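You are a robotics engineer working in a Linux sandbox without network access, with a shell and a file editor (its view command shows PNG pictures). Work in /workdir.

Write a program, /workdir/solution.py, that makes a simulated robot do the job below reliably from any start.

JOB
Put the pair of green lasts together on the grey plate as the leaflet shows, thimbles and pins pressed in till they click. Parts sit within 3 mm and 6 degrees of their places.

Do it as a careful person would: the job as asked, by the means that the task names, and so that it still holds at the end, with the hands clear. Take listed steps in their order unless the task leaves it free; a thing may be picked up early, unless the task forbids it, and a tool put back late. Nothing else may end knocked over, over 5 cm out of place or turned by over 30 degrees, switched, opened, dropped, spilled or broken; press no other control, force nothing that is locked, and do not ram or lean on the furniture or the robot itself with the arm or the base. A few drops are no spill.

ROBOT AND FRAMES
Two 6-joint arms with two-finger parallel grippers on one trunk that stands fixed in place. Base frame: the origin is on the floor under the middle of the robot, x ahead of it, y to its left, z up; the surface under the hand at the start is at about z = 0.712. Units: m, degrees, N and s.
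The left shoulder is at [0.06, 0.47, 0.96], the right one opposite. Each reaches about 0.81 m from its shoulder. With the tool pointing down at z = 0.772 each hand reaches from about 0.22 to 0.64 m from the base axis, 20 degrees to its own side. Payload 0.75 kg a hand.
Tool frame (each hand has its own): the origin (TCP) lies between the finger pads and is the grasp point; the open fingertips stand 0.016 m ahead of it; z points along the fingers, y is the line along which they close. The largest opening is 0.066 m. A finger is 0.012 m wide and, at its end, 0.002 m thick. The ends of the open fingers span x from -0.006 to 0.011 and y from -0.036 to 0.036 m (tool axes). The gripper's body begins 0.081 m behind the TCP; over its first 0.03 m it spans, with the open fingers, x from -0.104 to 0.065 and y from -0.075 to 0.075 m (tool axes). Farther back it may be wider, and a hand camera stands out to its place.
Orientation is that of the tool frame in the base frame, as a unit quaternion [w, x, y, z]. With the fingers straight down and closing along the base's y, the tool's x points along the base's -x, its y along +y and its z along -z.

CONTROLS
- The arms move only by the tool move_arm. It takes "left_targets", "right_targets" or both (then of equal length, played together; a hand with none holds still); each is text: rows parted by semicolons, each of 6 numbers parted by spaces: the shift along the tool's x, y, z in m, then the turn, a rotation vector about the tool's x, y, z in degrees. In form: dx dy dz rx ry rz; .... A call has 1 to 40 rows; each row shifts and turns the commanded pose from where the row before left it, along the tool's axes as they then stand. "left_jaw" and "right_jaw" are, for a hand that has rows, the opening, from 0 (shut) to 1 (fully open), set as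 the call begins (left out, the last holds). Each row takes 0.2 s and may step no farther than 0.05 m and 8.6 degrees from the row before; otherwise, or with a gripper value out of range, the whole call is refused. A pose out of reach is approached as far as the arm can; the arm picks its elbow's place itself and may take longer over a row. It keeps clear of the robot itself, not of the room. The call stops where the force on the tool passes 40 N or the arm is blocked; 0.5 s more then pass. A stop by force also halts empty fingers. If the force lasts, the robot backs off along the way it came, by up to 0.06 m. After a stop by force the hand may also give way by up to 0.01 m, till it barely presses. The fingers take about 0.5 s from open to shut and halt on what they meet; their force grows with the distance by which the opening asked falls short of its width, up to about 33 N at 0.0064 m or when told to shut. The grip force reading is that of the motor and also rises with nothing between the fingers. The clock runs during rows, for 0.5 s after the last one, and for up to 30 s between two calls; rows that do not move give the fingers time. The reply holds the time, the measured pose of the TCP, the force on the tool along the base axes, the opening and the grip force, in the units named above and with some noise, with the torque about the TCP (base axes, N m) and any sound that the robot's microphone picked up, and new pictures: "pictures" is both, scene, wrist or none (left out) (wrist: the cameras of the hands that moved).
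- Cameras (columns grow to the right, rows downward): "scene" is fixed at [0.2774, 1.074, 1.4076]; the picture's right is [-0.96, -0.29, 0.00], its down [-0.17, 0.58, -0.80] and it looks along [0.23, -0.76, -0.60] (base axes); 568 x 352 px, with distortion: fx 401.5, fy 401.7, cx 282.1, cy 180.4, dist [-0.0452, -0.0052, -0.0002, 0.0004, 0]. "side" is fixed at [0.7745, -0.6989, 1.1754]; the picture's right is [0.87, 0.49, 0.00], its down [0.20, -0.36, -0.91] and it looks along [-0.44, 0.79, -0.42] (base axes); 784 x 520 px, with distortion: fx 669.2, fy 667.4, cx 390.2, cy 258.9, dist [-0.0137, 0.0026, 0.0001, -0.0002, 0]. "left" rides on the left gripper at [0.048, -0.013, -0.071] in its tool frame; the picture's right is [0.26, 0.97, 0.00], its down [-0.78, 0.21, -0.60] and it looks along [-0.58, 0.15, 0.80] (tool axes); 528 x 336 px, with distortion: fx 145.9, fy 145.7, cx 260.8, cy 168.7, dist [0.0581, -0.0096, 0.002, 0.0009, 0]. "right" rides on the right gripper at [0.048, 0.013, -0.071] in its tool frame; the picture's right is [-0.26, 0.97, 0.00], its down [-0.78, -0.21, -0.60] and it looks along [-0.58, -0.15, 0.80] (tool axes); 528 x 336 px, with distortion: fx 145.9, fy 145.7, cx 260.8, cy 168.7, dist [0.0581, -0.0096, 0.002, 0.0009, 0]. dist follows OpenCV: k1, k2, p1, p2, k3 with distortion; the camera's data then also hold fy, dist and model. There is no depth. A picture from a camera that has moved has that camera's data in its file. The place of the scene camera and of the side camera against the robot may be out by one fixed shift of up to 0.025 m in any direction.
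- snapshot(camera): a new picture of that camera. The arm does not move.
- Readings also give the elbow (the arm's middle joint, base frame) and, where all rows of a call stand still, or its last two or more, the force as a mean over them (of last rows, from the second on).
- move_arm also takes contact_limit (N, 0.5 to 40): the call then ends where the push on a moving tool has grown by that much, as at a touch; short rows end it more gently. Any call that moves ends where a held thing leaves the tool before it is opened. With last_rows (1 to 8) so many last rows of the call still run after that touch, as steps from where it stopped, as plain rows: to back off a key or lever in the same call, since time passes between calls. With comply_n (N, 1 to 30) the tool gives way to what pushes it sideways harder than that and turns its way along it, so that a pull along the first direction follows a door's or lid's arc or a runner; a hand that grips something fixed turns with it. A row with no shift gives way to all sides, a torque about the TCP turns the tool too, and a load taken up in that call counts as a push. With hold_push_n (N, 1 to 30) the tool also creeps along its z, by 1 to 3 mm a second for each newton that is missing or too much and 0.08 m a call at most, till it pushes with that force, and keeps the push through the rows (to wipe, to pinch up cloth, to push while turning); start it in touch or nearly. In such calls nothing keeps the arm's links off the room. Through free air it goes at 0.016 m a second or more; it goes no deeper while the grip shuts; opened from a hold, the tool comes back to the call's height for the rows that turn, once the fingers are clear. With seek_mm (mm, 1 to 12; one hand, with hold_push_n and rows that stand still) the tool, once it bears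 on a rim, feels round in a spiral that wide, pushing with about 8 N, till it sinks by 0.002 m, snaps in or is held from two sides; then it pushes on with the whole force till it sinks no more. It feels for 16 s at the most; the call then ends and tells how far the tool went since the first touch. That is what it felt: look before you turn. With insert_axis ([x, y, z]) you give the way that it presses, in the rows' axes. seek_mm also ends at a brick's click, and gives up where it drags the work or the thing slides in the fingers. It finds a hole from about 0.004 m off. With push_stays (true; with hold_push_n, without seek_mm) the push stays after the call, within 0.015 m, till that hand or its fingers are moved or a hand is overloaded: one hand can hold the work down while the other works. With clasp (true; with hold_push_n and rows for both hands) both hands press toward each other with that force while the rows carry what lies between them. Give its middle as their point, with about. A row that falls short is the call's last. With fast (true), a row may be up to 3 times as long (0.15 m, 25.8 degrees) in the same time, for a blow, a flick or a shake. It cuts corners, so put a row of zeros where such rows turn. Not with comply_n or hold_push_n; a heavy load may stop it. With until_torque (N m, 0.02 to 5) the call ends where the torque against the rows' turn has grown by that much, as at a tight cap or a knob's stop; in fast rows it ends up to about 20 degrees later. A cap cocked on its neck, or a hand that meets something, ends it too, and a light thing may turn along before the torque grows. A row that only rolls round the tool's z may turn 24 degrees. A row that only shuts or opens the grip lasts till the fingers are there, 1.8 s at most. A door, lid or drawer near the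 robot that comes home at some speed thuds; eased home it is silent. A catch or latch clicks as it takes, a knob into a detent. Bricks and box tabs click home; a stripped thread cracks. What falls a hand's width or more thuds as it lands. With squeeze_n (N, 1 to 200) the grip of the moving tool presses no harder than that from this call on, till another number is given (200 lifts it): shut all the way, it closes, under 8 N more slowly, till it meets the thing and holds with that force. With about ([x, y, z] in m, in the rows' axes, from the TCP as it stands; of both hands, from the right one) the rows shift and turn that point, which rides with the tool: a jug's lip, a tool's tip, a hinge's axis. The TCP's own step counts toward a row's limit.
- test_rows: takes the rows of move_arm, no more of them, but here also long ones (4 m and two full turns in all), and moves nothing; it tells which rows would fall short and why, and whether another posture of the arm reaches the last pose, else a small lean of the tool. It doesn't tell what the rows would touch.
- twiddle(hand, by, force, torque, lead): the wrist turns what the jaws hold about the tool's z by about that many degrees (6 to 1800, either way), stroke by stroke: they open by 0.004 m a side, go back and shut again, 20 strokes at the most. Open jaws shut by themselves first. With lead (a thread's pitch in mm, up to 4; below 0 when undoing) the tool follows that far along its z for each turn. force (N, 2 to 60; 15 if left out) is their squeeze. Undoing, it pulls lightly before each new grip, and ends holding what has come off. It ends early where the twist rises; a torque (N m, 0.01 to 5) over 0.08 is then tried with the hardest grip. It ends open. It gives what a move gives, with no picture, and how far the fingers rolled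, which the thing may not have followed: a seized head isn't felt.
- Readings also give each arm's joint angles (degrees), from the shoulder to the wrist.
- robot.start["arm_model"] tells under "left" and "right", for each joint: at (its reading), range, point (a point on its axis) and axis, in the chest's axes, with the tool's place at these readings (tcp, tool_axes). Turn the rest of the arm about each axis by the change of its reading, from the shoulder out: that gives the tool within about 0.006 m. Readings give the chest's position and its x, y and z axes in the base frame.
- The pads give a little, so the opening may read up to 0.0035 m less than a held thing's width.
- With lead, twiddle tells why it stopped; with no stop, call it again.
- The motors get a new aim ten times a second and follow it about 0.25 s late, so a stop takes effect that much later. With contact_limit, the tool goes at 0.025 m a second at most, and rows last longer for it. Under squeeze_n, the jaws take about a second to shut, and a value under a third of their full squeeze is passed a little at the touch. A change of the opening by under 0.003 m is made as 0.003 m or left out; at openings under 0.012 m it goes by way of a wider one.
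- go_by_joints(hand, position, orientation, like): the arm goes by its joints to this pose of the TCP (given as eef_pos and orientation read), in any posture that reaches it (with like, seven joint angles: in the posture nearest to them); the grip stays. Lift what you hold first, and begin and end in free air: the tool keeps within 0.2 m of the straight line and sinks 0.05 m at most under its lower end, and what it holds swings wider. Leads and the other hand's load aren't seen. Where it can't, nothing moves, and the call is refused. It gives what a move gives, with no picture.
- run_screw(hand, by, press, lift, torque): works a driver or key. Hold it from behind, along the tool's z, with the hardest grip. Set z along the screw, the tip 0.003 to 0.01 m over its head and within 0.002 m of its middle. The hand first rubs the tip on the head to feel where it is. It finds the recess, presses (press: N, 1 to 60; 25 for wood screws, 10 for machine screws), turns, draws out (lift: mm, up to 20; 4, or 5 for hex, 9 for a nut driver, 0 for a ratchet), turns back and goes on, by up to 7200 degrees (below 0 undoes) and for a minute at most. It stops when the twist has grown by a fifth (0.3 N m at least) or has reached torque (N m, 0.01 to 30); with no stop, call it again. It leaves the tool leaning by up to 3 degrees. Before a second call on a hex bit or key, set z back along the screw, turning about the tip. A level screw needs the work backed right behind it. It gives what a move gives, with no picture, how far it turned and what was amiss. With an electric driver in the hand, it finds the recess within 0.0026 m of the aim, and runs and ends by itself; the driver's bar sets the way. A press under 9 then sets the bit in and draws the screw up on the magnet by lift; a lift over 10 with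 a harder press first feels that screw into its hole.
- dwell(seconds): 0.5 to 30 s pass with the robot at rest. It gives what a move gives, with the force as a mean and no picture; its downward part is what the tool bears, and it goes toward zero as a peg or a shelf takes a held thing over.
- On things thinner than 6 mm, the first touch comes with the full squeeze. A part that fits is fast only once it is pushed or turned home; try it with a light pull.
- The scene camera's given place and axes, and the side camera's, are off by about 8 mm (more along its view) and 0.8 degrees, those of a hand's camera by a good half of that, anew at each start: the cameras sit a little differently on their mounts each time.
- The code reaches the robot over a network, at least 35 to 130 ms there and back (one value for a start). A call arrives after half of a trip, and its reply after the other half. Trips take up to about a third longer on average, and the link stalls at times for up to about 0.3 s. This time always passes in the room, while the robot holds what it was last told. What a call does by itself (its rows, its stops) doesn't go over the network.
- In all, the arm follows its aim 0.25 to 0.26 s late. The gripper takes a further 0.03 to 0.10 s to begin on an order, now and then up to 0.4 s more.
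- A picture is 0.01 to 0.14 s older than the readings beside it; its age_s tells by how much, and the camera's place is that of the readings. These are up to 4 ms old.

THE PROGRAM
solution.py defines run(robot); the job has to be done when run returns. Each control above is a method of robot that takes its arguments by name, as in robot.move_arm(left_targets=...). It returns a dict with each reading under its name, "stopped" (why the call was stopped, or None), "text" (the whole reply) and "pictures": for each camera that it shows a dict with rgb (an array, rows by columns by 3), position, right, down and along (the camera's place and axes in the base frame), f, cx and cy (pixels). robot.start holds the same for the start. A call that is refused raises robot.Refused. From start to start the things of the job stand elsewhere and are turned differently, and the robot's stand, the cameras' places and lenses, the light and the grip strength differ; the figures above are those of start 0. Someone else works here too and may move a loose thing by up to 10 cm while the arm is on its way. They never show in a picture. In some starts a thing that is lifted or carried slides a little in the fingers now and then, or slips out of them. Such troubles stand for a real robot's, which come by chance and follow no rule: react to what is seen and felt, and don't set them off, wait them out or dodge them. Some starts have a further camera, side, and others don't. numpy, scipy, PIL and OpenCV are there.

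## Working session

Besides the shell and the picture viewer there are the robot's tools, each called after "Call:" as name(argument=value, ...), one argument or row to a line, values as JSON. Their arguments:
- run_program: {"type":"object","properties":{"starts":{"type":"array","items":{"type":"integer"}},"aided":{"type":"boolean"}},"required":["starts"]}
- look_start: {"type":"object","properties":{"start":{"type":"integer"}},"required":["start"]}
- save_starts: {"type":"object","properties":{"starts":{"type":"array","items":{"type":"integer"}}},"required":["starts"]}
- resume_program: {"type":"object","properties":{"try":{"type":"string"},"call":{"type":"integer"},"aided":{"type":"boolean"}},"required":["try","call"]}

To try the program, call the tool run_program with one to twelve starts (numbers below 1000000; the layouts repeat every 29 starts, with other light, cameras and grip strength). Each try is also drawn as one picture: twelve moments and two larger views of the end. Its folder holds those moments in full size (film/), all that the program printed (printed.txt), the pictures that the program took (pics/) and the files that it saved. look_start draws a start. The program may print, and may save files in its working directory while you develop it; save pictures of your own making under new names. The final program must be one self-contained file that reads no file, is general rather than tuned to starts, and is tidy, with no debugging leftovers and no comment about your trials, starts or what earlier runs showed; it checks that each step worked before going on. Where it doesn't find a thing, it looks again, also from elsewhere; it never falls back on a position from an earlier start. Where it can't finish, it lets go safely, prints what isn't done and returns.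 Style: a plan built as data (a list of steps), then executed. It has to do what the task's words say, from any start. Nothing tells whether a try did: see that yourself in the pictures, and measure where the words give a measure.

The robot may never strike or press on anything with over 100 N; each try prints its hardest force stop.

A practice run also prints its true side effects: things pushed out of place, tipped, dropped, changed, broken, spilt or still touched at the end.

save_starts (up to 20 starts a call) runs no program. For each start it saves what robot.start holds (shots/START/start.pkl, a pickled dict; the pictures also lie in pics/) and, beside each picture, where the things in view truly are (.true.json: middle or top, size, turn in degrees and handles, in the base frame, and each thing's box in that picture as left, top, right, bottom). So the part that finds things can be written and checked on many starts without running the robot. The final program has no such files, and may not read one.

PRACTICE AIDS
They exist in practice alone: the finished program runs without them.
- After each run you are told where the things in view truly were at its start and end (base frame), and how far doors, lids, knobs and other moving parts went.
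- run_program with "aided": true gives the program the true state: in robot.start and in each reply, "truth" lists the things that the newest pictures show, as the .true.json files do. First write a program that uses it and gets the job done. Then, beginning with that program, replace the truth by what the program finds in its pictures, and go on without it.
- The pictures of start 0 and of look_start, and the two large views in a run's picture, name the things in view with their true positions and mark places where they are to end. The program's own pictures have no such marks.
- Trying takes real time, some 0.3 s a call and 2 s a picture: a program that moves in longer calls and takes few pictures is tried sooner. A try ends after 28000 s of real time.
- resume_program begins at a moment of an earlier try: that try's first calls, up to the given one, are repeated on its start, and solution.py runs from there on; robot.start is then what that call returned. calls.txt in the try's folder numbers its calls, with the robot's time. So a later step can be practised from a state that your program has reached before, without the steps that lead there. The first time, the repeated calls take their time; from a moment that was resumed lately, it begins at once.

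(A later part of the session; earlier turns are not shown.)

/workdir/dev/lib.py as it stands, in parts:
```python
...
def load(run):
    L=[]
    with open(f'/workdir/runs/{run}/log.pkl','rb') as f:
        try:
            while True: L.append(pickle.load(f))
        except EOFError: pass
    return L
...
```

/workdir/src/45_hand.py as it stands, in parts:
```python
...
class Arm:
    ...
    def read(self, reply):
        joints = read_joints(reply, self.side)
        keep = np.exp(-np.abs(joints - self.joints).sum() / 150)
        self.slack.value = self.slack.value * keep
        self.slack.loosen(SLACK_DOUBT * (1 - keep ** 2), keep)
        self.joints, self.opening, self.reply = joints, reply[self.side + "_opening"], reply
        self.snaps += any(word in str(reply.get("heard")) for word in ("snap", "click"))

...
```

```bash
cd /workdir; cat src/45_hand.py src/70_plan.py
```

```text
# ---------------------------------------------------------------- the hand's shape

WIDEST = 0.066
HAND_BOXES = [((-22, 36), (-75, 75), (-110, -81)), ((-111, -60), (-22, 22), (-135, -95)),
              ((44, 66), (-25, 25), (-90, -70)), ((-50, 50), (-45, 45), (-170, -125))]
WRIST = unit(NORMAL_DRAWS[:250, :3]) * 0.06 - LINKS[5]
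HAND_BODY = np.concatenate([np.stack(np.meshgrid(*[np.linspace(a, b, (b - a) // 13 + 2) for a, b in spans]), -1).reshape(-1, 3) * MM
                            for spans in HAND_BOXES] + [WRIST])


def hand_points(opening):
    """Points all over the hand, in the tool's frame."""
    rings = finger_rings(opening, [16.45, 13, 9, 4, -2, -10, -19, -29, -40, -50, -57, -68])
    finger = np.linspace(rings, np.roll(rings, 1, 1), 3, endpoint=False).reshape(-1, 3) * MM
    return np.r_[finger, finger * [1, -1, 1], HAND_BODY]


def fingers_mesh(opening):
    """Both fingers, with only those edges that are straight on the real ones."""
    finger = loft(finger_rings(opening, [-48, -12, 16.45]), "dark")
    x, _, z = finger.points[finger.edges[:, :2]].mean(1).T / MM
    finger.edges = finger.edges[(z > -47) & ((z > -11) | (x < 0))]
    return finger + finger.mirrored()


def mask_fingers(view, tool, opening):
    rings = finger_rings(opening, np.linspace(-68, 16.45, 26)) * MM
    covered = np.zeros_like(view.free)
    for sign in (1, -1):
        pixels = view.pixels(carry(tool, rings * [1, sign, 1])).round().astype(np.int32)
        for near, far in zip(pixels, pixels[1:]):
            cv2.fillConvexPoly(covered, cv2.convexHull(np.r_[near, far]), 1)
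    covered[int(0.8 * len(covered)):] = 1
    view.free[cv2.dilate(covered, np.ones((5, 5))) > 0] = 0
    view.slopes.clear()


# ---------------------------------------------------------------- moving an arm

OFFSET_DOUBT = np.diag([1.5, 1.5, 1.5, 2.0, 2.0, 2.0]) ** 2
SLACK_DOUBT = np.diag([0.1, 0.12, 0.15, 0.2, 0.2, 0.2]) ** 2
# How far a joint's aim runs ahead of the joint, going up and going down: degrees, and degrees per N m of load.
LAG = np.array([[0.14, 0.25, 0.15, 0.08, 0.17, 0.1], [-0.19, -0.65, -0.7, -0.03, -0.25, -0.17]])
LAG_PER_LOAD = np.array([[0, -0.065, 0, 0, -0.3, 0], [0, -0.245, 0, 0, -0.3, 0]])
STIFFNESS, LIGHT_TOUCH = 950.0, 3.5


class Setback(Exception):
    """Something did not go as planned."""


# A reckoning that breaks down is dealt with like a setback.
MISHAPS = (Setback, ValueError, LookupError, cv2.error)


def require(condition, complaint):
    if not condition:
        raise Setback(complaint)


class Arm:
    """One arm, with its calibration; all poses are those of the true tool, not of its readings."""

    def __init__(self, robot, side, belief):
        self.robot, self.side, self.held, self.grasp, self.parked = robot, side, None, None, False
        self.joints = self.aim = read_joints(robot.start, side)
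        self.offsets = Estimate(belief, np.zeros(6), OFFSET_DOUBT)
        self.slack = Estimate(belief, np.zeros(6), SLACK_DOUBT)
        mount = inverse(read_tool(robot.start, side)) @ read_camera(robot.start["pictures"][side])
        self.mount = Estimate(belief, mount, spread(4, 0.4))
        self.extra_lag, self.push, self.snaps, self.tints = np.zeros((2, 6)), 0.0, 0, []
        self.home = pose((0.27, 0.36 * SIGN[side], 1.0), about("y", 180))
        self.read(robot.start)

    @property
    def angles(self):
        return self.joints + self.offsets.value + self.slack.value

    @property
    def tool(self):
        return chain(self.side, self.angles)[0]

    @property
    def camera(self):
        return self.tool @ self.mount.value

    def bulk(self, opening=None):
        """Points of the hand and of what it holds, in the tool's frame."""
        points = hand_points(self.opening if opening is None else opening)
        return np.r_[points, carry(self.held.pose.value, self.held.kind.mesh.points)] if self.held else points

    def effects(self, point):
        """How errors in the joints move a point that rides with the tool."""
        tool, jacobian, _ = chain(self.side, self.angles)
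        return [(estimate, lever(point - tool[:3, 3]) @ jacobian) for estimate in (self.offsets, self.slack)]

    def read(self, reply):
        joints = read_joints(reply, self.side)
        keep = np.exp(-np.abs(joints - self.joints).sum() / 150)
        self.slack.value = self.slack.value * keep
        self.slack.loosen(SLACK_DOUBT * (1 - keep ** 2), keep)
        self.joints, self.opening, self.reply = joints, reply[self.side + "_opening"], reply
        self.snaps += any(word in str(reply.get("heard")) for word in ("snap", "click"))

    def command(self, control, **arguments):
        try:
            self.read(getattr(self.robot, control)(**arguments))
        except self.robot.Refused as refusal:
            raise Setback(f"the {self.side} arm has refused a move: {refusal}") from None
        if self.reply["stopped"]:
            self.aim, self.push = self.joints, 0.0
            raise Setback(f"the {self.side} arm was stopped: {self.reply['stopped']}")

    def picture(self):
        self.send([], still=1, pictures="wrist")
        picture = self.reply["pictures"][self.side]
        pixels = picture["rgb"][:120:3, ::3].reshape(-1, 3).astype(float)
        pixels = pixels[(pixels.max(1) < 250) & (np.ptp(pixels, axis=1) < 0.3 * pixels.max(1))]
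        if len(pixels) > 100 and len(self.tints) < 12:
            self.tints.append(np.median(pixels[pixels.sum(1) >= np.median(pixels.sum(1))], 0))
        tint = np.mean(self.tints or [np.ones(3)], 0)
        return View(picture, self.camera, tint.mean() / tint)

    def lags(self, joints):
        return LAG + LAG_PER_LOAD * chain(self.side, joints)[2] + self.extra_lag

    def send(self, aims, opening=None, still=0, **options):
        """Commands the arm through a list of joint aims."""
        poses, last = [chain(self.side, self.aim)[0]], self.aim
        for aim in aims:
            change = step_to(poses[-1], chain(self.side, aim)[0])
            count = max(np.linalg.norm(change[:3]) / 0.035, np.linalg.norm(change[3:]) / DEG / 7, np.abs(aim - last).max() / 7)
            poses += [chain(self.side, between)[0] for between in np.linspace(last, aim, int(count) + 2)[1:]]
            last = aim
        steps = [inverse(a) @ b for a, b in zip(poses, poses[1:])] + [np.eye(4)] * still
        rows = [" ".join(f"{v:.7f}" for v in np.r_[step[:3, 3], turn_vector(step[:3, :3]) / DEG]) for step in steps]
        if opening is not None:
            options[self.side + "_jaw"] = float(np.clip(opening / WIDEST, 0, 1))
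        for first in range(0, len(rows), 40):
            self.command("move_arm", **{self.side + "_targets": "; ".join(rows[first:first + 40])}, **options)
        self.aim = last
        require("leant on" not in self.reply["text"] or not aims, f"the {self.side} arm has touched something")

    def follow(self, path, opening=None, push=0.0):
        """Moves through true joint angles, each joint's aim leading it by what its friction takes, and by a push."""
        aims, start = [], self.joints
        here, lead, way, self.push = start, self.aim - start - self.push, np.zeros(6), push
        for angles in path:
            goal = angles - self.angles + start
            way = np.where(np.abs(goal - here) > 0.05, np.sign(goal - here), 0)
            rising, falling = self.lags(goal)
            usual = np.where(way > 0, rising, falling)
            usual = np.where((lead - usual) * way > 0, (lead + usual) / 2, usual) if len(path) == 1 else usual
            wanted = np.where(way == 0, lead, usual)
            if np.abs(wanted - lead).max() > 0.6:
                aims.append(here + wanted + push)
            aims.append(goal + wanted + push)
            here, lead = goal, wanted
        self.send(aims, opening, still=int(np.abs(here - start).max() > 3))
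        return way

    def pressing(self, height):
        """The lead of the joints that presses the tool straight up or down, as if to move it by a height."""
        lifts = chain(self.side, self.angles)[1][2]
        return height * lifts / (lifts @ lifts)

    def step(self, miss, point):
        """Makes a small move through free air, and learns the joints' friction from it.

        Shoulder and elbow are spared where turning them back would spoil more than it mends.
        """
        start, effect = self.joints, levers(self.side, self.angles, point)
        rising, falling = self.lags(start) - (self.aim - start - self.push)

        def harm(change):
            risk = 0.22 * np.where(change > 0, rising, falling) * (np.abs(change) > 0.05) * np.linalg.norm(effect, axis=0)
            return np.linalg.norm(np.r_[effect @ change - miss * MISS_WEIGHTS, risk])

        change = min((resolve(self.side, self.angles, miss, point, still) for still in ((), (1,), (2,), (1, 2))), key=harm)
        way = self.follow([self.angles + change])
        surplus = self.aim - self.joints - self.lags(self.joints)
        self.extra_lag += 0.15 * np.clip(surplus, -0.6, 0.6) * [way > 0, way < 0] * (np.abs(self.joints - start) > 0.03)

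    def miss(self, tool, point=np.zeros(3)):
        """The step that a point of the tool still has to make to a pose."""
        return step_to(self.tool @ pose(point), tool @ pose(point))

    def settle(self, tool, point, across, along, tries):
        for _ in range(tries):
            miss = self.miss(tool, point)
            if np.hypot(*miss[:2]) < across and abs(miss[2]) < along and np.linalg.norm(miss[3:]) < 1.5 * DEG:
                break
            self.step(miss, point)

    def glide(self, tool, point, force, guided=0.0, stride=2.4 * MM):
        """Goes up or down to a pose in short steps, and returns how far from it it was held up.

        It stops at a light touch, but over the last `guided` of the way it pushes with up to `force`. A snap ends it.
        """
        way, snaps, push, idle = np.sign(self.miss(tool, point)[2]), self.snaps, 0.0, 0.0
        for _ in range(70):
            miss = self.miss(tool, point)
            left, length = miss[2] * way, np.clip(miss[2] * way, 1.2 * MM, stride)
            if left < 0.6 * MM or self.snaps > snaps:
                break
            upright = resolve(self.side, self.angles, np.r_[UP * way * length, 0, 0, 0], point)
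            sideways = resolve(self.side, self.angles, miss * [1, 1, 0, 1, 1, 1] * (0.6 if left < guided else 1), point)
            # The shoulder must not turn back, or its friction would take up the push.
            share = 0.6 / max(-sideways[1] / upright[1], 0.6)
            self.follow([self.angles + upright + share * sideways], push=self.pressing(way * push))
            lost = length - (left - self.miss(tool, point)[2] * way)
            load, felt = (push - idle + lost) * STIFFNESS, -way * self.reply[self.side + "_ft_force"][2] - 2
            if lost > 0.7 * length and max(min(load, felt), load - 7) > (force if left < guided else LIGHT_TOUCH):
                break
            push = max(push + np.clip(lost - 0.3 * length, -5 * MM, 2 * MM), 0)
            idle = push if lost < 0.5 * length and left > guided else idle
        if np.any(self.push):
            self.follow([self.angles])
        return max(self.miss(tool, point)[2] * way, 0)

    def go_straight(self, tool):
        self.follow(line(self.side, self.angles, tool, 0.008))

    def approach(self, tool, point):
        """Lines up above a pose and goes down to it."""
        self.settle(shifted(tool, -UP * self.miss(tool, point)[2]), point, 1.5 * MM, 3 * MM, 3)
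        self.go_straight(tool)

    def rise(self, height):
        self.go_straight(shifted(self.tool, UP * height))

    def grip(self, opening, squeeze=200):
        self.send([], opening, still=3, squeeze_n=squeeze)

    def go_home(self):
        """Goes to the resting pose by the joints, which also makes the aim exactly known."""
        aim = joints_for(self.side, self.home)
        like = np.insert(aim * np.where([1, 0, 0, 1, 0, 1], -SIGN[self.side], 1), 2, 0)
        self.command("go_by_joints", hand=self.side, position=self.home[:3, 3].tolist(), orientation=[0, 0, 1, 0], like=like.tolist())
        self.aim, self.parked = aim, True


# ---------------------------------------------------------------- seats and grasps

class Seat:
    """Where a part belongs, and how it goes in; all heights count from its final place, in mm.

    It first meets its seat with the point `tip` at the height `entry`, is pushed in with up to `force`, and is
    let go at the height `release`. Till it is near its entry it keeps `aside` of its place. It counts as fitted
    within `limits` at its point `datum`: sideways and upward in mm, tilted and turned in degrees.
    """

    def __init__(self, bases, local, limits=None, tip=(0, 0, 0), entry=0.0, release=0.0, force=5.0, aside=(0, 0, 0), datum=(0, 0, 0)):
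        self.bases, self.local, self.limits, self.force = bases, local, limits, force
        self.entry, self.release = entry * MM, release * MM
        self.tip, self.aside, self.datum = np.array([tip, aside, datum]) * MM

    def frame(self, bench):
        frames = [bench.things[name].frame for name in self.bases] or [np.eye(4)]
        if len(frames) == 2:
            left, right = (frame[:3, 3] for frame in frames)
            frames = [pose((left + right) / 2, about("z", heading(left - right)))]
        return frames[0] @ self.local

    def error(self, bench, thing, point=np.zeros(3)):
        """The step from a point of a thing to the nearest of the poses in which it sits."""
        return step_to(thing.frame @ pose(point), thing.kind.aligned(self.frame(bench), thing.frame) @ pose(point))


SEATS = {"tie": Seat(["left thimble", "right thimble"], at(z=16), (3, 3, 3, 5), (0, 0, -22), entry=22, force=10)}
for hand, sense in SIGN.items():
    SEATS.update({
        f"{hand} heel plate": Seat(["plate"], at(-50.4, 43.3 * sense, POCKET_FLOOR), (4, 4, 12, 10), entry=2.7),
        f"{hand} body": Seat(["plate"], at(0, 42 * sense, PLATE_TOP), (2.6, 2.5, 2.4, 4), (-25, 0, 0), entry=11, force=10),
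        f"{hand} thimble": Seat([f"{hand} body"], at(BORE[0], BORE[1] * sense, CROWN - 13), (3.5, 27, 12, 180), (0, 0, -16),
                                entry=29, release=20.5),
        f"{hand} block": Seat([f"{hand} body"], at(0.2, 0, STEP), (2.8, 3, 8, 7), (DOWEL[0], DOWEL[1] * sense, 0),
                              entry=8.5, force=6, aside=(4, 0, 0), datum=(PIN_HOLE[0], PIN_HOLE[1] * sense, CROWN - STEP)),
        f"{hand} pin": Seat([f"{hand} block"], at(PIN_HOLE[0], PIN_HOLE[1] * sense, CROWN - STEP), (3.5, 38, 12, 180), (0, 0, -44),
                            entry=44, release=27, force=4.5)})
FLUSH = (2.2, 0.45, 3.6, 4.5)


class Grasp:
    """A way to hold a part: where the fingertips are on it, how wide it is there, and how the tool stands, in mm and degrees.

    With a positive pitch the camera rises. The part may turn by `play` out of the plane of the jaws.
    For a `low` grasp the fingertips go down till they touch what the part stands on.
    """

    def __init__(self, point, width, yaw, pitch, roll=0, cost=0.0, play=0.7, depth=0.0, spare=14, low=False, squeeze=200):
        rotation = about("z", yaw) @ DOWN @ about("y", pitch) @ about("x", roll)
        self.pad = FINGERTIP - UP * depth * MM
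        self.tool = pose(np.array(point) * MM - rotation @ self.pad, rotation)
        self.width, self.cost, self.play, self.low, self.squeeze = width * MM, cost, play, low, squeeze
        self.opening = min(self.width + spare * MM, WIDEST)
        self.hand = hand_points(self.opening)


def grasps(point, width, pitches, rolls=(0,), yaws=(0, 180), **more):
    """Grasps from both ends at all the leans given, the upright ones preferred."""
    return [Grasp(point, width, yaw, pitch, roll, abs(pitch) / 25 + abs(roll) / 6, **more)
            for yaw in yaws for pitch in pitches for roll in rolls]


def slanting_grasps(point, width):
    """Grasps of a lying round part; the cheap ones still serve when it stands."""
    costs = {55: 0, 62: 0.4, 47: 0.4, 70: 1.2, -55: 1.5, -65: 2} | dict.fromkeys((80, 90, 105, 120, 135, -80, -100, -120), 3)
    return [Grasp(point, width, 0, pitch, cost=cost + (depth < 2) * 1.5, depth=depth, spare=11)
            for depth in (2.2, 0.8) for pitch, cost in costs.items()]


def corner(yaw, pitch):
    """Where a leaning fingertip is lowest, in mm from its middle."""
    edge = (about("z", yaw) @ DOWN @ about("y", pitch))[:, 0]
    return -4.85 * np.sign(edge[2]) * edge * np.r_[[min(abs(pitch) / 25, 1)] * 2, 1]


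def block_grasps(sense):
    """A block is slippery and narrows upward, so the lower corners of the fingertips take it gently at its very foot."""
    return [Grasp([-16, 1.2 * sense, 0.8 + abs(roll) / 2] - corner(yaw, pitch), 45, yaw, pitch, roll, abs(pitch) / 20 + abs(roll) / 2,
                  play=4, spare=12, low=True, squeeze=13)
            for yaw, pitch, roll in itertools.product((0, 180), range(-40, 41, 5), (0, 3, -3))]


def crown_grasps(sense):
    """Grasps by which a body can be lifted out of a tight place, or set up again if it lies on its side."""
    return [Grasp((-43.5, 1.3 * sense, 52), 42, yaw, pitch, cost=7 + abs(pitch) / 50, play=4, depth=5, spare=16, squeeze=20)
            for yaw, pitch in itertools.product((90, 270), (0, 20, -20, 42, -42, 50, -50, 60, -60, -68, -75))]


def block_hooks(sense):
    """The corner of the shut fingertips in a block's pin hole, by which it can be drawn out of a tight place."""
    return [Grasp([PIN_HOLE[0], PIN_HOLE[1] * sense, CROWN - STEP - 1.5] - corner(yaw, pitch), 0, yaw, pitch, cost=40 / spare, spare=spare, low=True)
            for yaw, pitch, spare in itertools.product(range(0, 360, 15), (28, -28, 40, -40), (55, 25))]


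LEANS = (0, 10, -10, 20, -20, 30, -30)
GRASPS = {
    HEEL: grasps((-0.15, 0, 5.2), 25.1, LEANS, play=4)
    + [Grasp((-0.15, y, 5.2 + abs(pitch) / 25), 4.6, yaw, pitch, cost=0.8 + abs(pitch) / 25, play=8)
       for y in (-10.2, 10.2) for yaw in range(0, 360, 45) for pitch in (0, 15, -15, 30, -30, -42)],
    THIMBLE: slanting_grasps((0, 0, 0), 11.3)
    + [Grasp((0, 0, 0), 32, 0, 0, roll, cost=2, play=4, depth=2.5, spare=12) for roll in (94.7, -94.7, 85.3, -85.3)],
    PIN: [Grasp((0, 0, 7), 12.3, 0, pitch, cost=abs(pitch + 20) / 25 + (pitch > 0) - 2, depth=3.5)
          for pitch in (0, -10, -20, -30, -40, -48, -55, 20, 35, 50)] + slanting_grasps((0, 0, 6), 12.3),
    TIE: grasps((0, 0, 7), 15.5, LEANS + (40, -40), (0, 6, -6), depth=3.5)}
for hand, sense in SIGN.items():
    GRASPS[BODY[hand]] = grasps((-10, 1.5 * sense, 15), 52, LEANS, (0, 6, -6, 12, -12), play=3, depth=2) + crown_grasps(sense)
    GRASPS[BLOCK[hand]] = block_grasps(sense)
HOOKS = {BLOCK[hand]: block_hooks(sense) for hand, sense in SIGN.items()}
PRESSES = {kind: [Grasp((0, 0, top), 0, 0, pitch, cost=abs(pitch) / 10, spare=opening) for pitch in LEANS]
           for kind, top, opening in ((THIMBLE, 16, 7), (PIN, 15, 0))}
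TUCKS = [grasps((0, 0, PLATE_TOP - POCKET_FLOOR + 0.5), 25, LEANS, yaws=(90, 270), spare=19),
         grasps((9.5, 0, PLATE_TOP - POCKET_FLOOR + 0.5), 33, LEANS, spare=19)]


def strain(side, tool, hand, terrain, rise):
    """How awkward a pose is for an arm; endless if it is out of reach or the hand would touch something."""
    joints = joints_for(side, tool, 4)
    if joints is None or joints_for(side, shifted(tool, UP * rise), 0) is None:
        return np.inf
    points, tips = carry(tool, hand), hand[:, 2] > -0.005
    if overhung(points, SLAB_BOTTOM - 0.035, 5 * MM):
        return np.inf
    if overhung(points):
        points, tips = np.r_[points, points + AHEAD * overhung(points) + UP * 0.015], np.r_[tips, tips]
    if terrain.gaps(points[tips], terrain.near).min() < 0.5 * MM or terrain.gaps(points[~tips], terrain.close).min() < 1.5 * MM:
        return np.inf
    crowding = np.interp(terrain.gaps(points[~tips], terrain.wide).min(), [-0.04, -0.005, 0.012], [5, 1.5, 0])
    limits = np.array([(50 - joints[2]) / 12, (34 - joints[4]) / 12, (abs(joints[5]) - 150) / 20])
    return crowding + np.maximum(limits, 0).sum() + abs(joints[5]) / 600 + abs(joints[2] - 90) / 120


def stance(side, kind, frame, held, hand, terrain, rise=0.05):
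    """The least strain in holding a thing at a pose, and the tool's pose that gives it."""
    tools = [frame @ spin @ held for spin in kind.spins]
    return min(((strain(side, tool, hand, terrain, rise), tool) for tool in tools), key=lambda pair: pair[0])


def ways(kind, frame, terrain, choices, rise=0.05):
    """The strain of each choice of arm and grasp that can hold a thing at a pose."""
    strains = {(side, grasp): stance(side, kind, frame, grasp.tool, grasp.hand, terrain, rise)[0] for side, grasp in choices}
    return {choice: value for choice, value in strains.items() if value < np.inf}


def cheapest(starts, ends):
    both = [(starts[choice] + ends[choice] + choice[1].cost, choice) for choice in starts if choice in ends]
    return min(both, key=lambda pair: pair[0], default=(np.inf, None))


def free_spots(bench, kind, terrain):
    """Poses at which a thing can be set down between the other things, as far forward as any of them has lain."""
    outside = terrain.outside(np.r_[bench.cleared, np.minimum(bench.cleared, [bench.cleared[:, 0].min(), 9, 9])])
    (x0, y0), (x1, y1) = stretch(bench)
    for x, y, yaw in itertools.product(np.arange(x0, x1, 0.025), np.arange(y0, y1, 0.025), range(0, 360, 30)):
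        frame = flat(x, y, yaw) @ kind.lies
        cells = tuple(terrain.cells(carry(frame, kind.mesh.points[::2])).T)
        if outside[cells].max() == 0 and terrain.wide[cells].max() < TABLE + MM:
            yield frame


def slides(thing, terrain):
    """Poses to which a thing can be drawn straight over the bench."""
    for length, toward in itertools.product((0.035, 0.06, 0.085), range(0, 360, 30)):
        path = [shifted(thing.frame, about("z", toward) @ AHEAD * part) for part in np.linspace(0, length, 6)]
        clashes = [(terrain.gaps(carry(frame, thing.kind.mesh.points), terrain.close) < -3 * MM).sum() for frame in path]
        if max(clashes) == clashes[0] and clashes[-1] == 0:
            yield path[-1]


def choose(bench, thing, seat):
    """The arm, grasp and seat for a thing's next move: its own seat, or a spot on the way where it can be taken anew."""
    kind, terrain, goal = thing.kind, bench.terrain(without=thing), seat.frame(bench)
    choices, spots = list(itertools.product(SIGN, GRASPS[kind])), []
    starts = ways(kind, thing.frame, terrain, choices)
    ends = ways(kind, shifted(goal, UP * seat.release), terrain, choices, seat.entry - seat.release + 0.02)
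    cost, choice = cheapest(starts, ends)
    if not starts:
        starts, spots = ways(kind, thing.frame, terrain, itertools.product(SIGN, HOOKS.get(kind, []))), slides(thing, terrain)
        ends = {choice: ends.get(choice, 4) for choice in choices}
    elif cost > 4 and kind.lies is not None:
        halfway = (thing.frame[:2, 3] + 2 * goal[:2, 3]) / 3 - [0.05, 0]
        spots = sorted(free_spots(bench, kind, terrain), key=lambda spot: np.linalg.norm(spot[:2, 3] - halfway))
    for count, spot in enumerate(spots):
        there, first = cheapest(starts, ways(kind, spot, terrain, starts))
        onward = cheapest(ways(kind, spot, terrain, ends), ends)[0] if first else np.inf
        if 2 + there / 2 + onward < cost:
            cost, choice, seat = 2 + there / 2 + onward, first, Seat([], spot)
        if cost < 3.5 + count / 60:
            break
    require(choice, f"there is no way to move the {thing.name}")
    thing.cost = cost
    return bench.arms[choice[0]], choice[1], seat


def choose_touch(bench, thing, frame, touches):
    """The arm, the way and the tool's pose for touching a thing at a pose."""
    terrain = bench.terrain(without=thing)
    strains = ways(thing.kind, frame, terrain, itertools.product(SIGN, touches), 0.04)
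    require(strains, f"no hand can get at the {thing.name}")
    side, touch = min(strains, key=lambda choice: strains[choice] + 2 * choice[1].cost)
    return bench.arms[side], touch, stance(side, thing.kind, frame, touch.tool, touch.hand, terrain, 0.04)[1]
```

```bash
cd /workdir; cat tmp/pp.py; ls runs | tail -15; ls runs/040_start176 | head; cat runs/040_start176/printed.txt | head -30; python3 tmp/pp.py 040_start176 237 240 251 255
```

```text
import sys,glob,cv2,numpy as np,json
run=sys.argv[1]; F=sorted((int(f.split('/')[-1].split('_')[0]),f) for f in glob.glob(f'/workdir/runs/{run}/pics/*.png'))
if sys.argv[2]=='ls':
    for n,f in F:
        if int(sys.argv[3])<=n<=int(sys.argv[4]): print(n,f.split('_')[-1][0],np.round(np.array(json.load(open(f[:-3]+'json'))['position'])*1000).astype(int),end='; ')
    print()
else:
    ims=[]
    for n,f in F:
        if str(n) in sys.argv[2:]:
            im=cv2.imread(f)[:230]; cv2.putText(im,f'{n}',(4,14),0,0.5,(0,255,255),1); ims.append(im)
    ims+=[ims[0]*0]*(len(ims)%2); cv2.imwrite('/workdir/tmp/g.png',np.vstack([np.hstack(ims[i:i+2]) for i in range(0,len(ims),2)]))
039_start166
039_start169
039_start172
040_start174
040_start175
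040_start176
040_start177
040_start178
040_start179
040_start180
040_start182
040_start184
040_start191
040_start193
040_start195
calls.txt
film
film.png
pics
printed.txt
solution.py
To fit the right heel plate: the right arm was stopped: stopped in row 15 (right hand): the held thing left the tool; the commanded pose is now the measured one
To fit the right heel plate: the right heel plate is not in sight
To fit the right heel plate: the right heel plate is not in sight
To fit the right body: the right body is not in sight
To fit the right body: the right body is not in sight
To fit the right body: the right body is not in sight
To fit the right body: the right body is not in sight
To fit the right body: the right body is not in sight
To fit the right body: the right body is not in sight
To fit the right body: the right body is not in sight
To fit the right body: the right body is not in sight
To fit the right body: the right body is not in sight
To fit the right body: the right body is not in sight
To fit the right body: the right body is not in sight
Not done: fit the right body
Not done: fit the left thimble
Not done: press the left thimble
Not done: fit the right thimble
Not done: press the right thimble
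Not done: fit the left block
Not done: fit the right block
Not done: fit the left pin
Not done: press the left pin
Not done: fit the right pin
Not done: press the right pin
Not done: fit the tie
```

View /workdir/tmp/g.png

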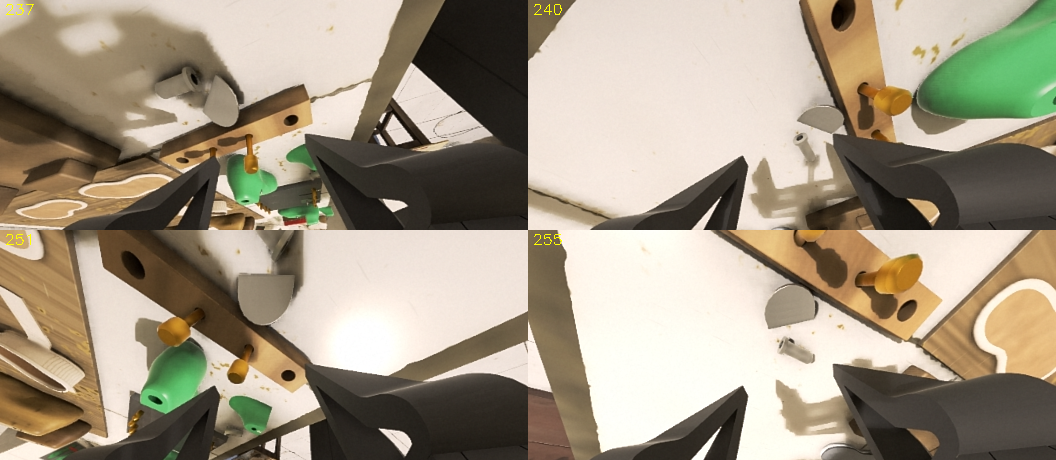

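```bash
cd /workdir; python3 tmp/pp.py 040_start176 ls 225 275; cat > tmp/zz.py <<'E'
import sys,glob,cv2,numpy as np,json
run=sys.argv[1]; P=np.array([float(v) for v in sys.argv[2].split(',')])/1000; R=int(sys.argv[3])
F=sorted((int(f.split('/')[-1].split('_')[0]),f) for f in glob.glob(f'/workdir/runs/{run}/pics/*.png'))
ims=[]
for n,f in F:
    if str(n) in sys.argv[4:]:
        c=json.load(open(f[:-3]+'json')); d=P-np.array(c['position']); z=d@c['along']
        u,v=c['cx']+c['f']*(d@c['right'])/z, c['cy']+c['f']*(d@c['down'])/z
        im=cv2.getRectSubPix(cv2.imread(f),(2*R,2*R),(float(u),float(v))); im=cv2.resize(im,(250,250),interpolation=cv2.INTER_CUBIC)
        cv2.putText(im,f'{n}',(4,14),0,0.5,(0,0,255),1); ims.append(im)
k=min(4,len(ims)); ims+=[ims[0]*0]*(-len(ims)%k); cv2.imwrite('/workdir/tmp/g.png',np.vstack([np.hstack(ims[i:i+k]) for i in range(0,len(ims),k)]))
E
python3 tmp/zz.py 040_start176 460,-209,716 50 237 240 251 253 255 257 259 261
```

```text
228 r [ 443 -324  790]; 230 r [ 443 -324  810]; 237 r [ 411 -281  834]; 240 r [ 407 -225  847]; 244 r [ 418 -286  909]; 246 r [ 411 -221  904]; 248 r [ 415 -155  900]; 251 r [ 456 -247  843]; 255 r [ 453 -213  849]; 259 r [ 387 -170  821]; 263 r [ 421 -234  840]; 267 r [ 467 -294  847]; 269 r [ 464 -240  857]; 274 l [396 168 928]; 
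```

View /workdir/tmp/g.png

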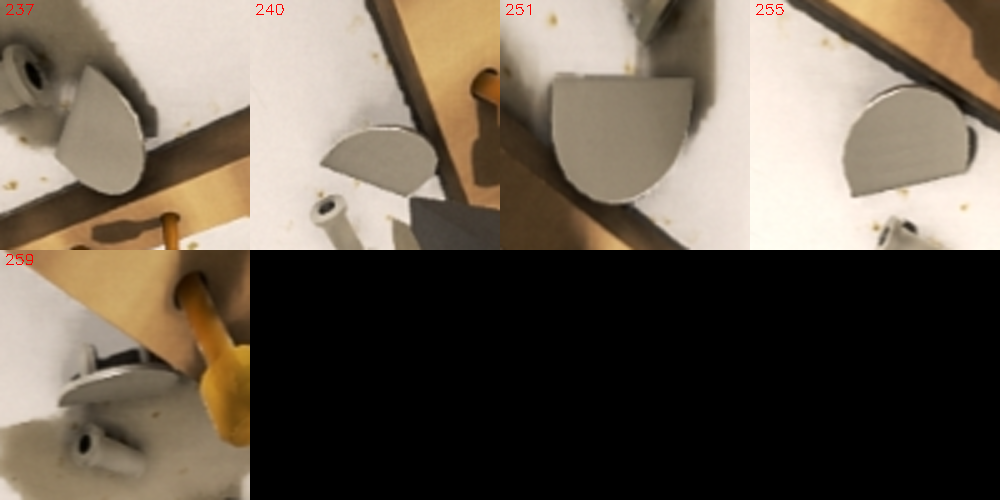

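```bash
cd /workdir; cat src/20_models.py; for f in runs/0[2-4]*/printed.txt; do n=$(grep -c -E "^To .*(left the tool|left the fingers)" $f); if [ $n -gt 0 ]; then echo "$f: $(grep -E "^To .*(left the tool|left the fingers)" $f | sed -E 's/To \w+ the ([a-z ]+):.*/\1/' | tr '\n' ',') $(grep -c 'Not done' $f)"; fi; done; ls -d runs/0[2-4]* | wc -l
```

```text
# ---------------------------------------------------------------- shapes of the parts, in mm

# Level sections of the left last: height, back, front, four sine and three cosine terms of its side.
LAST_SECTIONS = [
    (0, -56.5, 66.4, 25.4, 1.3, 3.4, -3.8, -0.4, -3.2, -3.0),
    (7, -71.5, 72.4, 27.2, 2.9, 3.1, -3.2, 0.3, -3.5, -3.4),
    (14, -73.2, 71.1, 27.5, 3.3, 3.0, -2.3, 0.0, -3.9, -3.3),
    (21, -72.7, 63.6, 26.8, 2.7, 3.1, -2.1, 0.5, -2.9, -2.7),
    (27, -71.3, 49.6, 26.4, 1.4, 3.1, -1.0, 1.0, -1.4, -1.7),
    (32.5, -70.0, 37.1, 26.0, 0.4, 2.9, -0.1, 1.1, -0.3, -0.8),
    (39, -67.3, 24.9, 23.8, -0.1, 2.3, 0.2, 1.0, -0.1, -0.1),
    (47, -64.0, 14.8, 19.5, -0.2, 2.0, 0.1, 1.0, -0.1, -0.1),
    (55, -61.2, 8.8, 16.7, -0.2, 1.9, 0.0, 1.0, 0.0, -0.2),
    (63.2, -57.1, 3.1, 13.4, 0.1, 1.2, 0.1, 1.1, -0.1, 0.0)]
CUT, STEP, CROWN = -22.74, 32.5, 63.2
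BORE, PIN_HOLE, DOWEL = (-41.0, 1.3), (-10.05, 1.3), (8.26, -4.84)
PLATE_TOP, POCKET_FLOOR, RACK_HOLES = 12.26, 9.6, (-66.6, -22.2, 22.2, 66.6)
PEGS = [(-69.87, 25.03), (-69.87, 61.42), (72.7, 18.5), (70.04, 56.1)]
# Sections of a finger: depth along the tool, its extent in x, and its extent in y beyond the jaw.
FINGER_SECTIONS = np.array([(-68, -31, 31, 8.0, 54), (-57, -29, 30, 7.3, 50), (-50, -24.6, 22.9, 6.61, 27),
                            (-12, -10.94, 14.71, 2.84, 14.26), (16.45, -0.77, 8.92, 0.15, 2.12)])


def last_section(z, back, front, *terms):
    """A ring of 40 points, of which the first 23 lie ahead of the cut."""
    cut = np.arccos((2 * CUT - back - front) / (front - back))
    a = np.r_[np.linspace(-cut, cut, 22, endpoint=False), np.linspace(cut, 2 * np.pi - cut, 18, endpoint=False)]
    side = np.c_[np.sin(np.outer(a, [1, 2, 3, 4])), np.cos(np.outer(a, [0, 1, 2]))] @ terms
    return np.c_[(back + front) / 2 + (front - back) / 2 * np.cos(a), side, np.full(40, z)]


def body_mesh():
    rings = np.array([last_section(*section) for section in LAST_SECTIONS])
    heel = rings[5:].copy()
    heel[0] += (heel[1] - heel[0]) * 0.01
    heel[:, :23] = np.linspace(heel[:, 0], heel[:, 22], 23, axis=1)
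    return (loft(np.r_[rings[:6], heel], "green") + rim(circle(6.05, CROWN, BORE), "dark") + rim(circle(3.3, STEP, PIN_HOLE), "dark")
            + lathe([(2.6, STEP), (2.6, STEP + 5.5), (1.6, STEP + 6.5)], "bare", DOWEL, 10))


def block_mesh():
    rings = [last_section(*section)[:23] for section in LAST_SECTIONS[5:]]
    return (loft(rings, "green") + rim(circle(3.55, CROWN, PIN_HOLE), "dark")).moved(pose((0, 0, -STEP * MM)))


def heel_mesh():
    a = np.linspace(90, 270, 19) * DEG
    c = np.cos(a)
    edge = np.c_[15.87 + 32.01 * c, np.sin(a) * (20.07 - 2.73 * c + 4.4 * c ** 2 - 1.84 * c ** 4)]
    studs = [lathe([(2.32, 2.2), (2.32, 11.7), (1.4, 13.1)], "any", (-0.15, y), 10) for y in (-10.23, 10.23)]
    return joined([loft([np.c_[edge, np.full(19, z)] for z in (0, 2.2)], "any")] + studs)


def thimble_mesh():
    return lathe([(3.8, -16), (5.65, -13.5), (5.65, 13), (7.8, 13), (7.8, 16)], "any") + rim(circle(3.45, 16), "dark")


def pin_mesh():
    return lathe([(1.3, -44), (2.5, -42), (2.5, 0), (6.15, 0), (6.15, 13), (4.5, 15)], "brass", n=12)


def tie_mesh():
    pegs = [lathe([(1.5, -22), (2.7, -20), (2.7, 0)], "any", (x, 0), 10) for x in (-43.3, 43.3)]
    return joined([box(53.5, 7.75, 14, "red")] + pegs)


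def rack_mesh():
    return joined([box(85.5, 14.6, 21.7, "brass")] + [rim(circle(6.55, 21.7, (x, 0)), "dark") for x in (-66.6, 66.6)])


def plate_mesh(border):
    """The plate; its border serves to find it, but is too like its shadow to measure by."""
    pegs = joined([lathe([(3.89, PLATE_TOP), (3.89, 25.94), (2.09, 30)], "brass", at, 10) for at in PEGS])
    slab = box(88, 90, PLATE_TOP, "dark") if border else box(88, 90, POCKET_FLOOR, "dark").plain()
    return slab + pegs + pegs.mirrored()


def finger_rings(opening, levels):
    """Sections of the finger on the tool's +y side at the given depths."""
    x0, x1, y0, y1 = (np.interp(levels, FINGER_SECTIONS[:, 0], column) for column in FINGER_SECTIONS.T[1:])
    half = opening / MM / 2
    return np.array([oblong(*section) for section in zip(x0, x1, y0 + half, y1 + half, levels)])
runs/020_start75/printed.txt: left heel plate, 0
runs/020_start76/printed.txt: left block, 7
runs/020_start78/printed.txt: left heel plate, 14
runs/020_start86/printed.txt: right block,right block, 6
runs/029_start89/printed.txt: right block, 6
runs/034_start118/printed.txt: left block, 0
runs/034_start122/printed.txt: left block, 0
runs/034_start124/printed.txt: left body, 13
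runs/035_start124/printed.txt: left body, 0
runs/040_start175/printed.txt: left thimble, 0
runs/040_start176/printed.txt: right heel plate, 12
runs/040_start184/printed.txt: right block, 0
runs/040_start195/printed.txt: right thimble,right thimble, 9
87
```

```bash
cd /workdir; cat runs/040_start184/printed.txt; grep -n -i "stopped" runs/040_start184/calls.txt | cut -c1-260; head -3 runs/040_start184/calls.txt | cut -c1-300; cat runs/040_start178/printed.txt; head -8 runs/040_start195/printed.txt
```

```text
To fit the right block: the right arm was stopped: stopped in row 7 (right hand): the held thing left the tool; the commanded pose is now the measured one
To fit the right block: the fingers have missed the right block
While recovering: the right arm was stopped: stopped in row 1 (right hand): the force on the tool passed its limit at 52 N (the readings are from after the stop); the commanded pose is now the measured one
Both lasts are put together and tied.
1 1.5 s go_by_joints
2 3.0 s go_by_joints
3 11.6 s move_arm
To fit the left block: the fingers have missed the left block
To fit the left block: the fingers have missed the left block
Both lasts are put together and tied.
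To fit the right thimble: the right arm was stopped: stopped in row 12 (right hand): the held thing left the tool; the commanded pose is now the measured one
To fit the right thimble: the right arm was stopped: stopped in row 1 (right hand): the held thing left the tool; the commanded pose is now the measured one
To fit the right thimble: the right thimble is not in sight
To fit the right thimble: the right thimble is not in sight
To fit the right thimble: there is no way to move the right thimble
To fit the right thimble: there is no way to move the right thimble
To fit the right thimble: there is no way to move the right thimble
To fit the right thimble: there is no way to move the right thimble
```

```bash
cd /workdir; grep -l "missed" runs/0[23]*/printed.txt; cat dev/rec.py | head -60; cat dev/note.py; cat dev/m1.py; cat dev/mks.py
```

```text
runs/020_start84/printed.txt
runs/034_start121/printed.txt
runs/034_start126/printed.txt
runs/034_start132/printed.txt
import pickle, time, os, traceback, sys
np.set_printoptions(precision=2, suppress=True, linewidth=200)
class Recorder:
    def __init__(s, robot):
        s.robot, s.start, s.Refused, s.log = robot, robot.start, robot.Refused, []
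        s.f = open('log.pkl', 'wb'); pickle.dump(('start', {}, robot.start), s.f); s.n = 0; s.truth = robot.start.get('truth')
    def __getattr__(s, name):
        if name.startswith('__'): raise AttributeError(name)
        def call(**kw):
            r = getattr(s.robot, name)(**kw); s.n += 1; r['n'] = s.n
            pickle.dump((name, kw, r), s.f); s.f.flush(); s.truth = r.get('truth') or s.truth
            if r.get('heard') or r.get('stopped'): say(f"{s.n:4d} ** heard {r.get('heard')} stopped {r.get('stopped')}")
            return r
        return call
TRUE = {'heel plate': 'heel plate', 'body': 'last body', 'thimble': 'steel thimble', 'block': 'instep block', 'pin': 'brass pin', 'tie': 'pair tie', 'plate': 'pairing plate', 'rack': 'pin rack', 'rest': 'tie rest'}
def truth_of(robot, thing):
    key = next(v for k, v in TRUE.items() if thing.name.endswith(k))
    T = [t for t in (robot.truth or []) if t['name'].endswith(key) and 'centre' in t]
    return min(T, key=lambda t: np.linalg.norm(t['centre'] - thing.middle)) if T else None
NOTES = open('notes.txt', 'w')
def say(s, loud=False):
    NOTES.write(s + '\n'); NOTES.flush()
    if loud: print(s, flush=True)
def note(what, arm, thing, step=None):
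    r = arm.reply; s = f"{arm.robot.n:4d} {what:14s} {arm.side[0]} op {arm.opening/MM:.1f} F {np.round(r[arm.side+'_ft_force']).astype(int)}"
    if step is not None: s += ' d ' + ' '.join(f'{v:.1f}' for v in step[:3]/MM) + ' | ' + ' '.join(f'{v:.1f}' for v in step[3:]/DEG)
    t = truth_of(arm.robot, thing)
    if t: s += f"  T {np.round(np.array(t['centre'])/MM).astype(int)} y{t['yaw']:.0f} t{t['tilt']} est {np.round(thing.middle/MM,1)} y{heading(thing.frame[:,0]):.0f} t{angle(thing.frame[:3,2],UP):.0f}"
    if r.get('heard'): s += ' ' + str(r['heard']).upper()
    say(s)
def save(bench, name):
    arms = bench.arms.values(); robot = next(iter(arms)).robot
    state = dict(n=robot.n, doubt=bench.belief.doubt, values=[e.value for e in bench.belief.estimates], cleared=bench.cleared, worker=bench.worker.side,
                 arms={a.side: dict(joints=a.joints, aim=a.aim, push=a.push, extra_lag=a.extra_lag, tints=a.tints, opening=a.opening, parked=a.parked, reply={k: v for k, v in a.reply.items() if k != 'pictures'}) for a in arms},
                 things={n: dict(slot=t.pose.slot.start // 6, known=t.known, checked=t.checked, seated=t.seated, fallen=t.fallen) for n, t in bench.things.items()},
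                 start={k: v for k, v in robot.start.items()})
    pickle.dump(state, open(f'state_{name}.pkl', 'wb'))
    say(f'saved {name} {robot.n}')
def restore(robot, state):
    robot.start = state['start']; bench = Bench(robot); bench.belief.doubt = state['doubt'].copy(); bench.cleared = state['cleared']
    for e, v in zip(bench.belief.estimates, state['values']): e.value = v
    bench.worker = bench.arms[state.get('worker') or state.get('active') or 'left']
    for a in bench.arms.values(): a.parked = a is not bench.worker
    for side, d in state['arms'].items(): bench.arms[side].__dict__.update(d)
    for n, d in state['things'].items():
        t = bench.things[n]; t.pose = bench.belief.estimates[d['slot']]; t.known, t.checked, t.seated = d['known'], d['checked'], d['seated']; t.fallen = d.get('fallen', False)
    robot.n = state['n']
    return bench
FITS = open('fits.pkl', 'wb'); _best_fit, _sight, NOW = best_fit, Bench.sight, []
def best_fit(view, mesh, guess, doubt, hints=()):
    fit = _best_fit(view, mesh, guess, doubt, hints)
    if NOW:
        b, arm, thing = NOW[-1]; tint = np.mean(arm.tints or [np.ones(3)], 0)
        pickle.dump(dict(n=arm.robot.n, side=arm.side, name=thing.name, held=bool(thing.holder), guess=guess, doubt=doubt, camera=view.camera, tool=arm.tool, opening=arm.opening, balance=tint.mean() / tint,
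                         other=None if b.other(arm).parked else (b.other(arm).tool, b.other(arm).opening), frames={k: t.frame for k, t in b.things.items() if t.known}, frame=fit.frame, after=fit.doubt, worth=fit.worth, surprise=fit.surprise, count=fit.count, sound=fit.sound), FITS); FITS.flush()
    return fit
def sight(self, view, arm, thing, *a, **k):
    NOW.append((self, arm, thing))
    try: return _sight(self, view, arm, thing, *a, **k)
    finally: NOW.pop()
Bench.sight = sight
def run(robot):
    robot = Recorder(robot)
    try:
        if 'STATES' in globals():
            state = STATES[min(STATES, key=lambda t: abs(t - robot.start['time']))]
            b = restore(robot, state); steps = PLAN[state['step']:][:state['limit']]
        else: b = Bench(robot); steps = PLAN[:]
        undone = work(b, steps); recover(b); print("Not done:", [n for _, n in undone][:1])
    except Exception:
        say(traceback.format_exc(), True)
# mks.py RUN:K:LIMIT ... : writes dev/state.py with several states, chosen by the robot's time
import sys,pickle,base64,zlib
S={}
for arg in sys.argv[1:]:
    run,name,limit=arg.split(':'); st=pickle.load(open(f'/workdir/runs/{run}/state_{name}.pkl','rb'))
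    st['step']=int(name); st['limit']=int(limit); st['start']=dict(st['start']); st['start']['pictures']={k:{a:b for a,b in p.items() if a!='rgb'} for k,p in st['start']['pictures'].items()}
    S[max(a['reply']['time'] for a in st['arms'].values())]=st; print(run,'call',st['n'])
open('/workdir/dev/state.py','w').write('import base64,zlib\nSTATES=pickle.loads(zlib.decompress(base64.b64decode(%r)))\n'%base64.b64encode(zlib.compress(pickle.dumps(S))))
```

```bash
cd /workdir; for r in 020_start84 034_start121 034_start126 034_start132; do echo == $r; grep -B2 -A1 "missed" runs/$r/notes.txt | cut -c1-200; done; cat tmp/tr.py | head -30
```

```text
== 020_start84
 554 == left block cost 3.4 seat l op 66.0 F [1 0 2]  T [439  56 727] y-91 t0 est [441.6  64.6 727.3] y-90 t0
 562 at grasp       l op 56.1 F [-4  2  3] d -0.8 -0.2 0.4 | -0.2 0.1 0.1  T [439  56 727] y-91 t0 est [441.8  64.6 727.3] y-90 t0
!!!! the fingers have missed the left block
     inspect left block mark 0.25 at [443.  57. 712.]
== 034_start121
 830 == right block cost 1.2 seat r op 65.9 F [1 0 3]  T [ 288 -303  727] y-91 t0 est [ 290.1 -302.   727.3] y-91 t0
 846 at grasp       r op 57.3 F [ 1  2 26] d -3.1 -1.7 0.9 | 0.0 -0.0 -0.3  T [ 288 -303  727] y-91 t0 est [ 290.  -302.2  727.4] y-91 t0
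!!!! the fingers have missed the right block
     inspect right block mark 0.77 at [ 292. -295.  712.]
== 034_start126
 601 == right block cost 1.4 seat r op 65.8 F [2 0 2]  T [ 337 -402  727] y48 t0 est [ 336.1 -404.6  727.4] y48 t0
 616 at grasp       r op 55.7 F [-11   0  27] d -0.2 0.2 0.8 | 0.1 -0.1 0.3  T [ 337 -402  727] y48 t0 est [ 335.8 -404.8  727.4] y48 t0
!!!! the fingers have missed the right block
     inspect right block mark 0.77 at [ 330. -409.  712.]
== 034_start132
 482 == right block cost 1.5 seat r op 65.9 F [0 0 2]  T [ 354 -262  727] y0 t0 est [ 351.2 -263.6  727.4] y0 t0
 495 at grasp       r op 56.6 F [-4 -1 17] d -0.4 -1.2 -0.5 | -0.2 0.2 0.3  T [ 354 -262  727] y0 t0 est [ 350.2 -263.4  727.4] y0 t0
!!!! the fingers have missed the right block
     inspect right block mark 0.77 at [ 343. -262.  712.]
exec(open('/workdir/dev/lib.py').read())
run,name,a,b=sys.argv[1:5]
for nm,kw,r in load(run)[1:]:
    if int(a)<=r['n']<=int(b):
        s='left' if 'left_targets' in kw or kw.get('hand')=='left' else 'right'
        T=[t for t in (r.get('truth') or []) if name in t['name'] and 'centre' in t]
        print(r['n'],s[0],f"t {r['time']:.1f} op {r[s+'_opening']*1e3:.1f}",np.round(np.array(r[s+'_eef_pos'])*1e3),r.get('heard') or '',(r.get('stopped') or '')[:20],[(np.round(np.array(t['centre'])*1e3).astype(int).tolist(),t['yaw'],t['tilt']) for t in T])
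```

```bash
cd /workdir; cat > tmp/tf.py <<'E'
exec(open('/workdir/dev/lib.py').read())
run,a,b=sys.argv[1:4]
for nm,kw,r in load(run)[1:]:
    if int(a)<=r['n']<=int(b):
        s='left' if 'left_targets' in kw or kw.get('hand')=='left' else 'right'
        print(r['n'],s[0],f"t {r['time']:.1f} op {r[s+'_opening']*1e3:.1f} g {r[s+'_grip_force']:.0f}",np.round(np.array(r[s+'_eef_pos'])*1e3,1),np.round(r[s+'_ft_force']),{k[-6:]:round(v,2) for k,v in kw.items() if k[-3:] in('jaw','e_n')} or '',r.get('heard') or '',(r.get('stopped') or '')[:20])
E
python3 tmp/tf.py 034_start121 838 851;  python3 tmp/tf.py 034_start126 609 621; python3 tmp/tf.py 034_start132 490 499
```

```text
Traceback (most recent call last):
  File "/workdir/tmp/tf.py", line 3, in <module>
    for nm,kw,r in load(run)[1:]:
                   ~~~~^^^^^
  File "<string>", line 53, in load
FileNotFoundError: [Errno 2] No such file or directory: '/workdir/runs/034_start121/log.pkl'
Traceback (most recent call last):
  File "/workdir/tmp/tf.py", line 3, in <module>
    for nm,kw,r in load(run)[1:]:
                   ~~~~^^^^^
  File "<string>", line 53, in load
FileNotFoundError: [Errno 2] No such file or directory: '/workdir/runs/034_start126/log.pkl'
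Traceback (most recent call last):
  File "/workdir/tmp/tf.py", line 3, in <module>
    for nm,kw,r in load(run)[1:]:
                   ~~~~^^^^^
  File "<string>", line 53, in load
FileNotFoundError: [Errno 2] No such file or directory: '/workdir/runs/034_start132/log.pkl'
```

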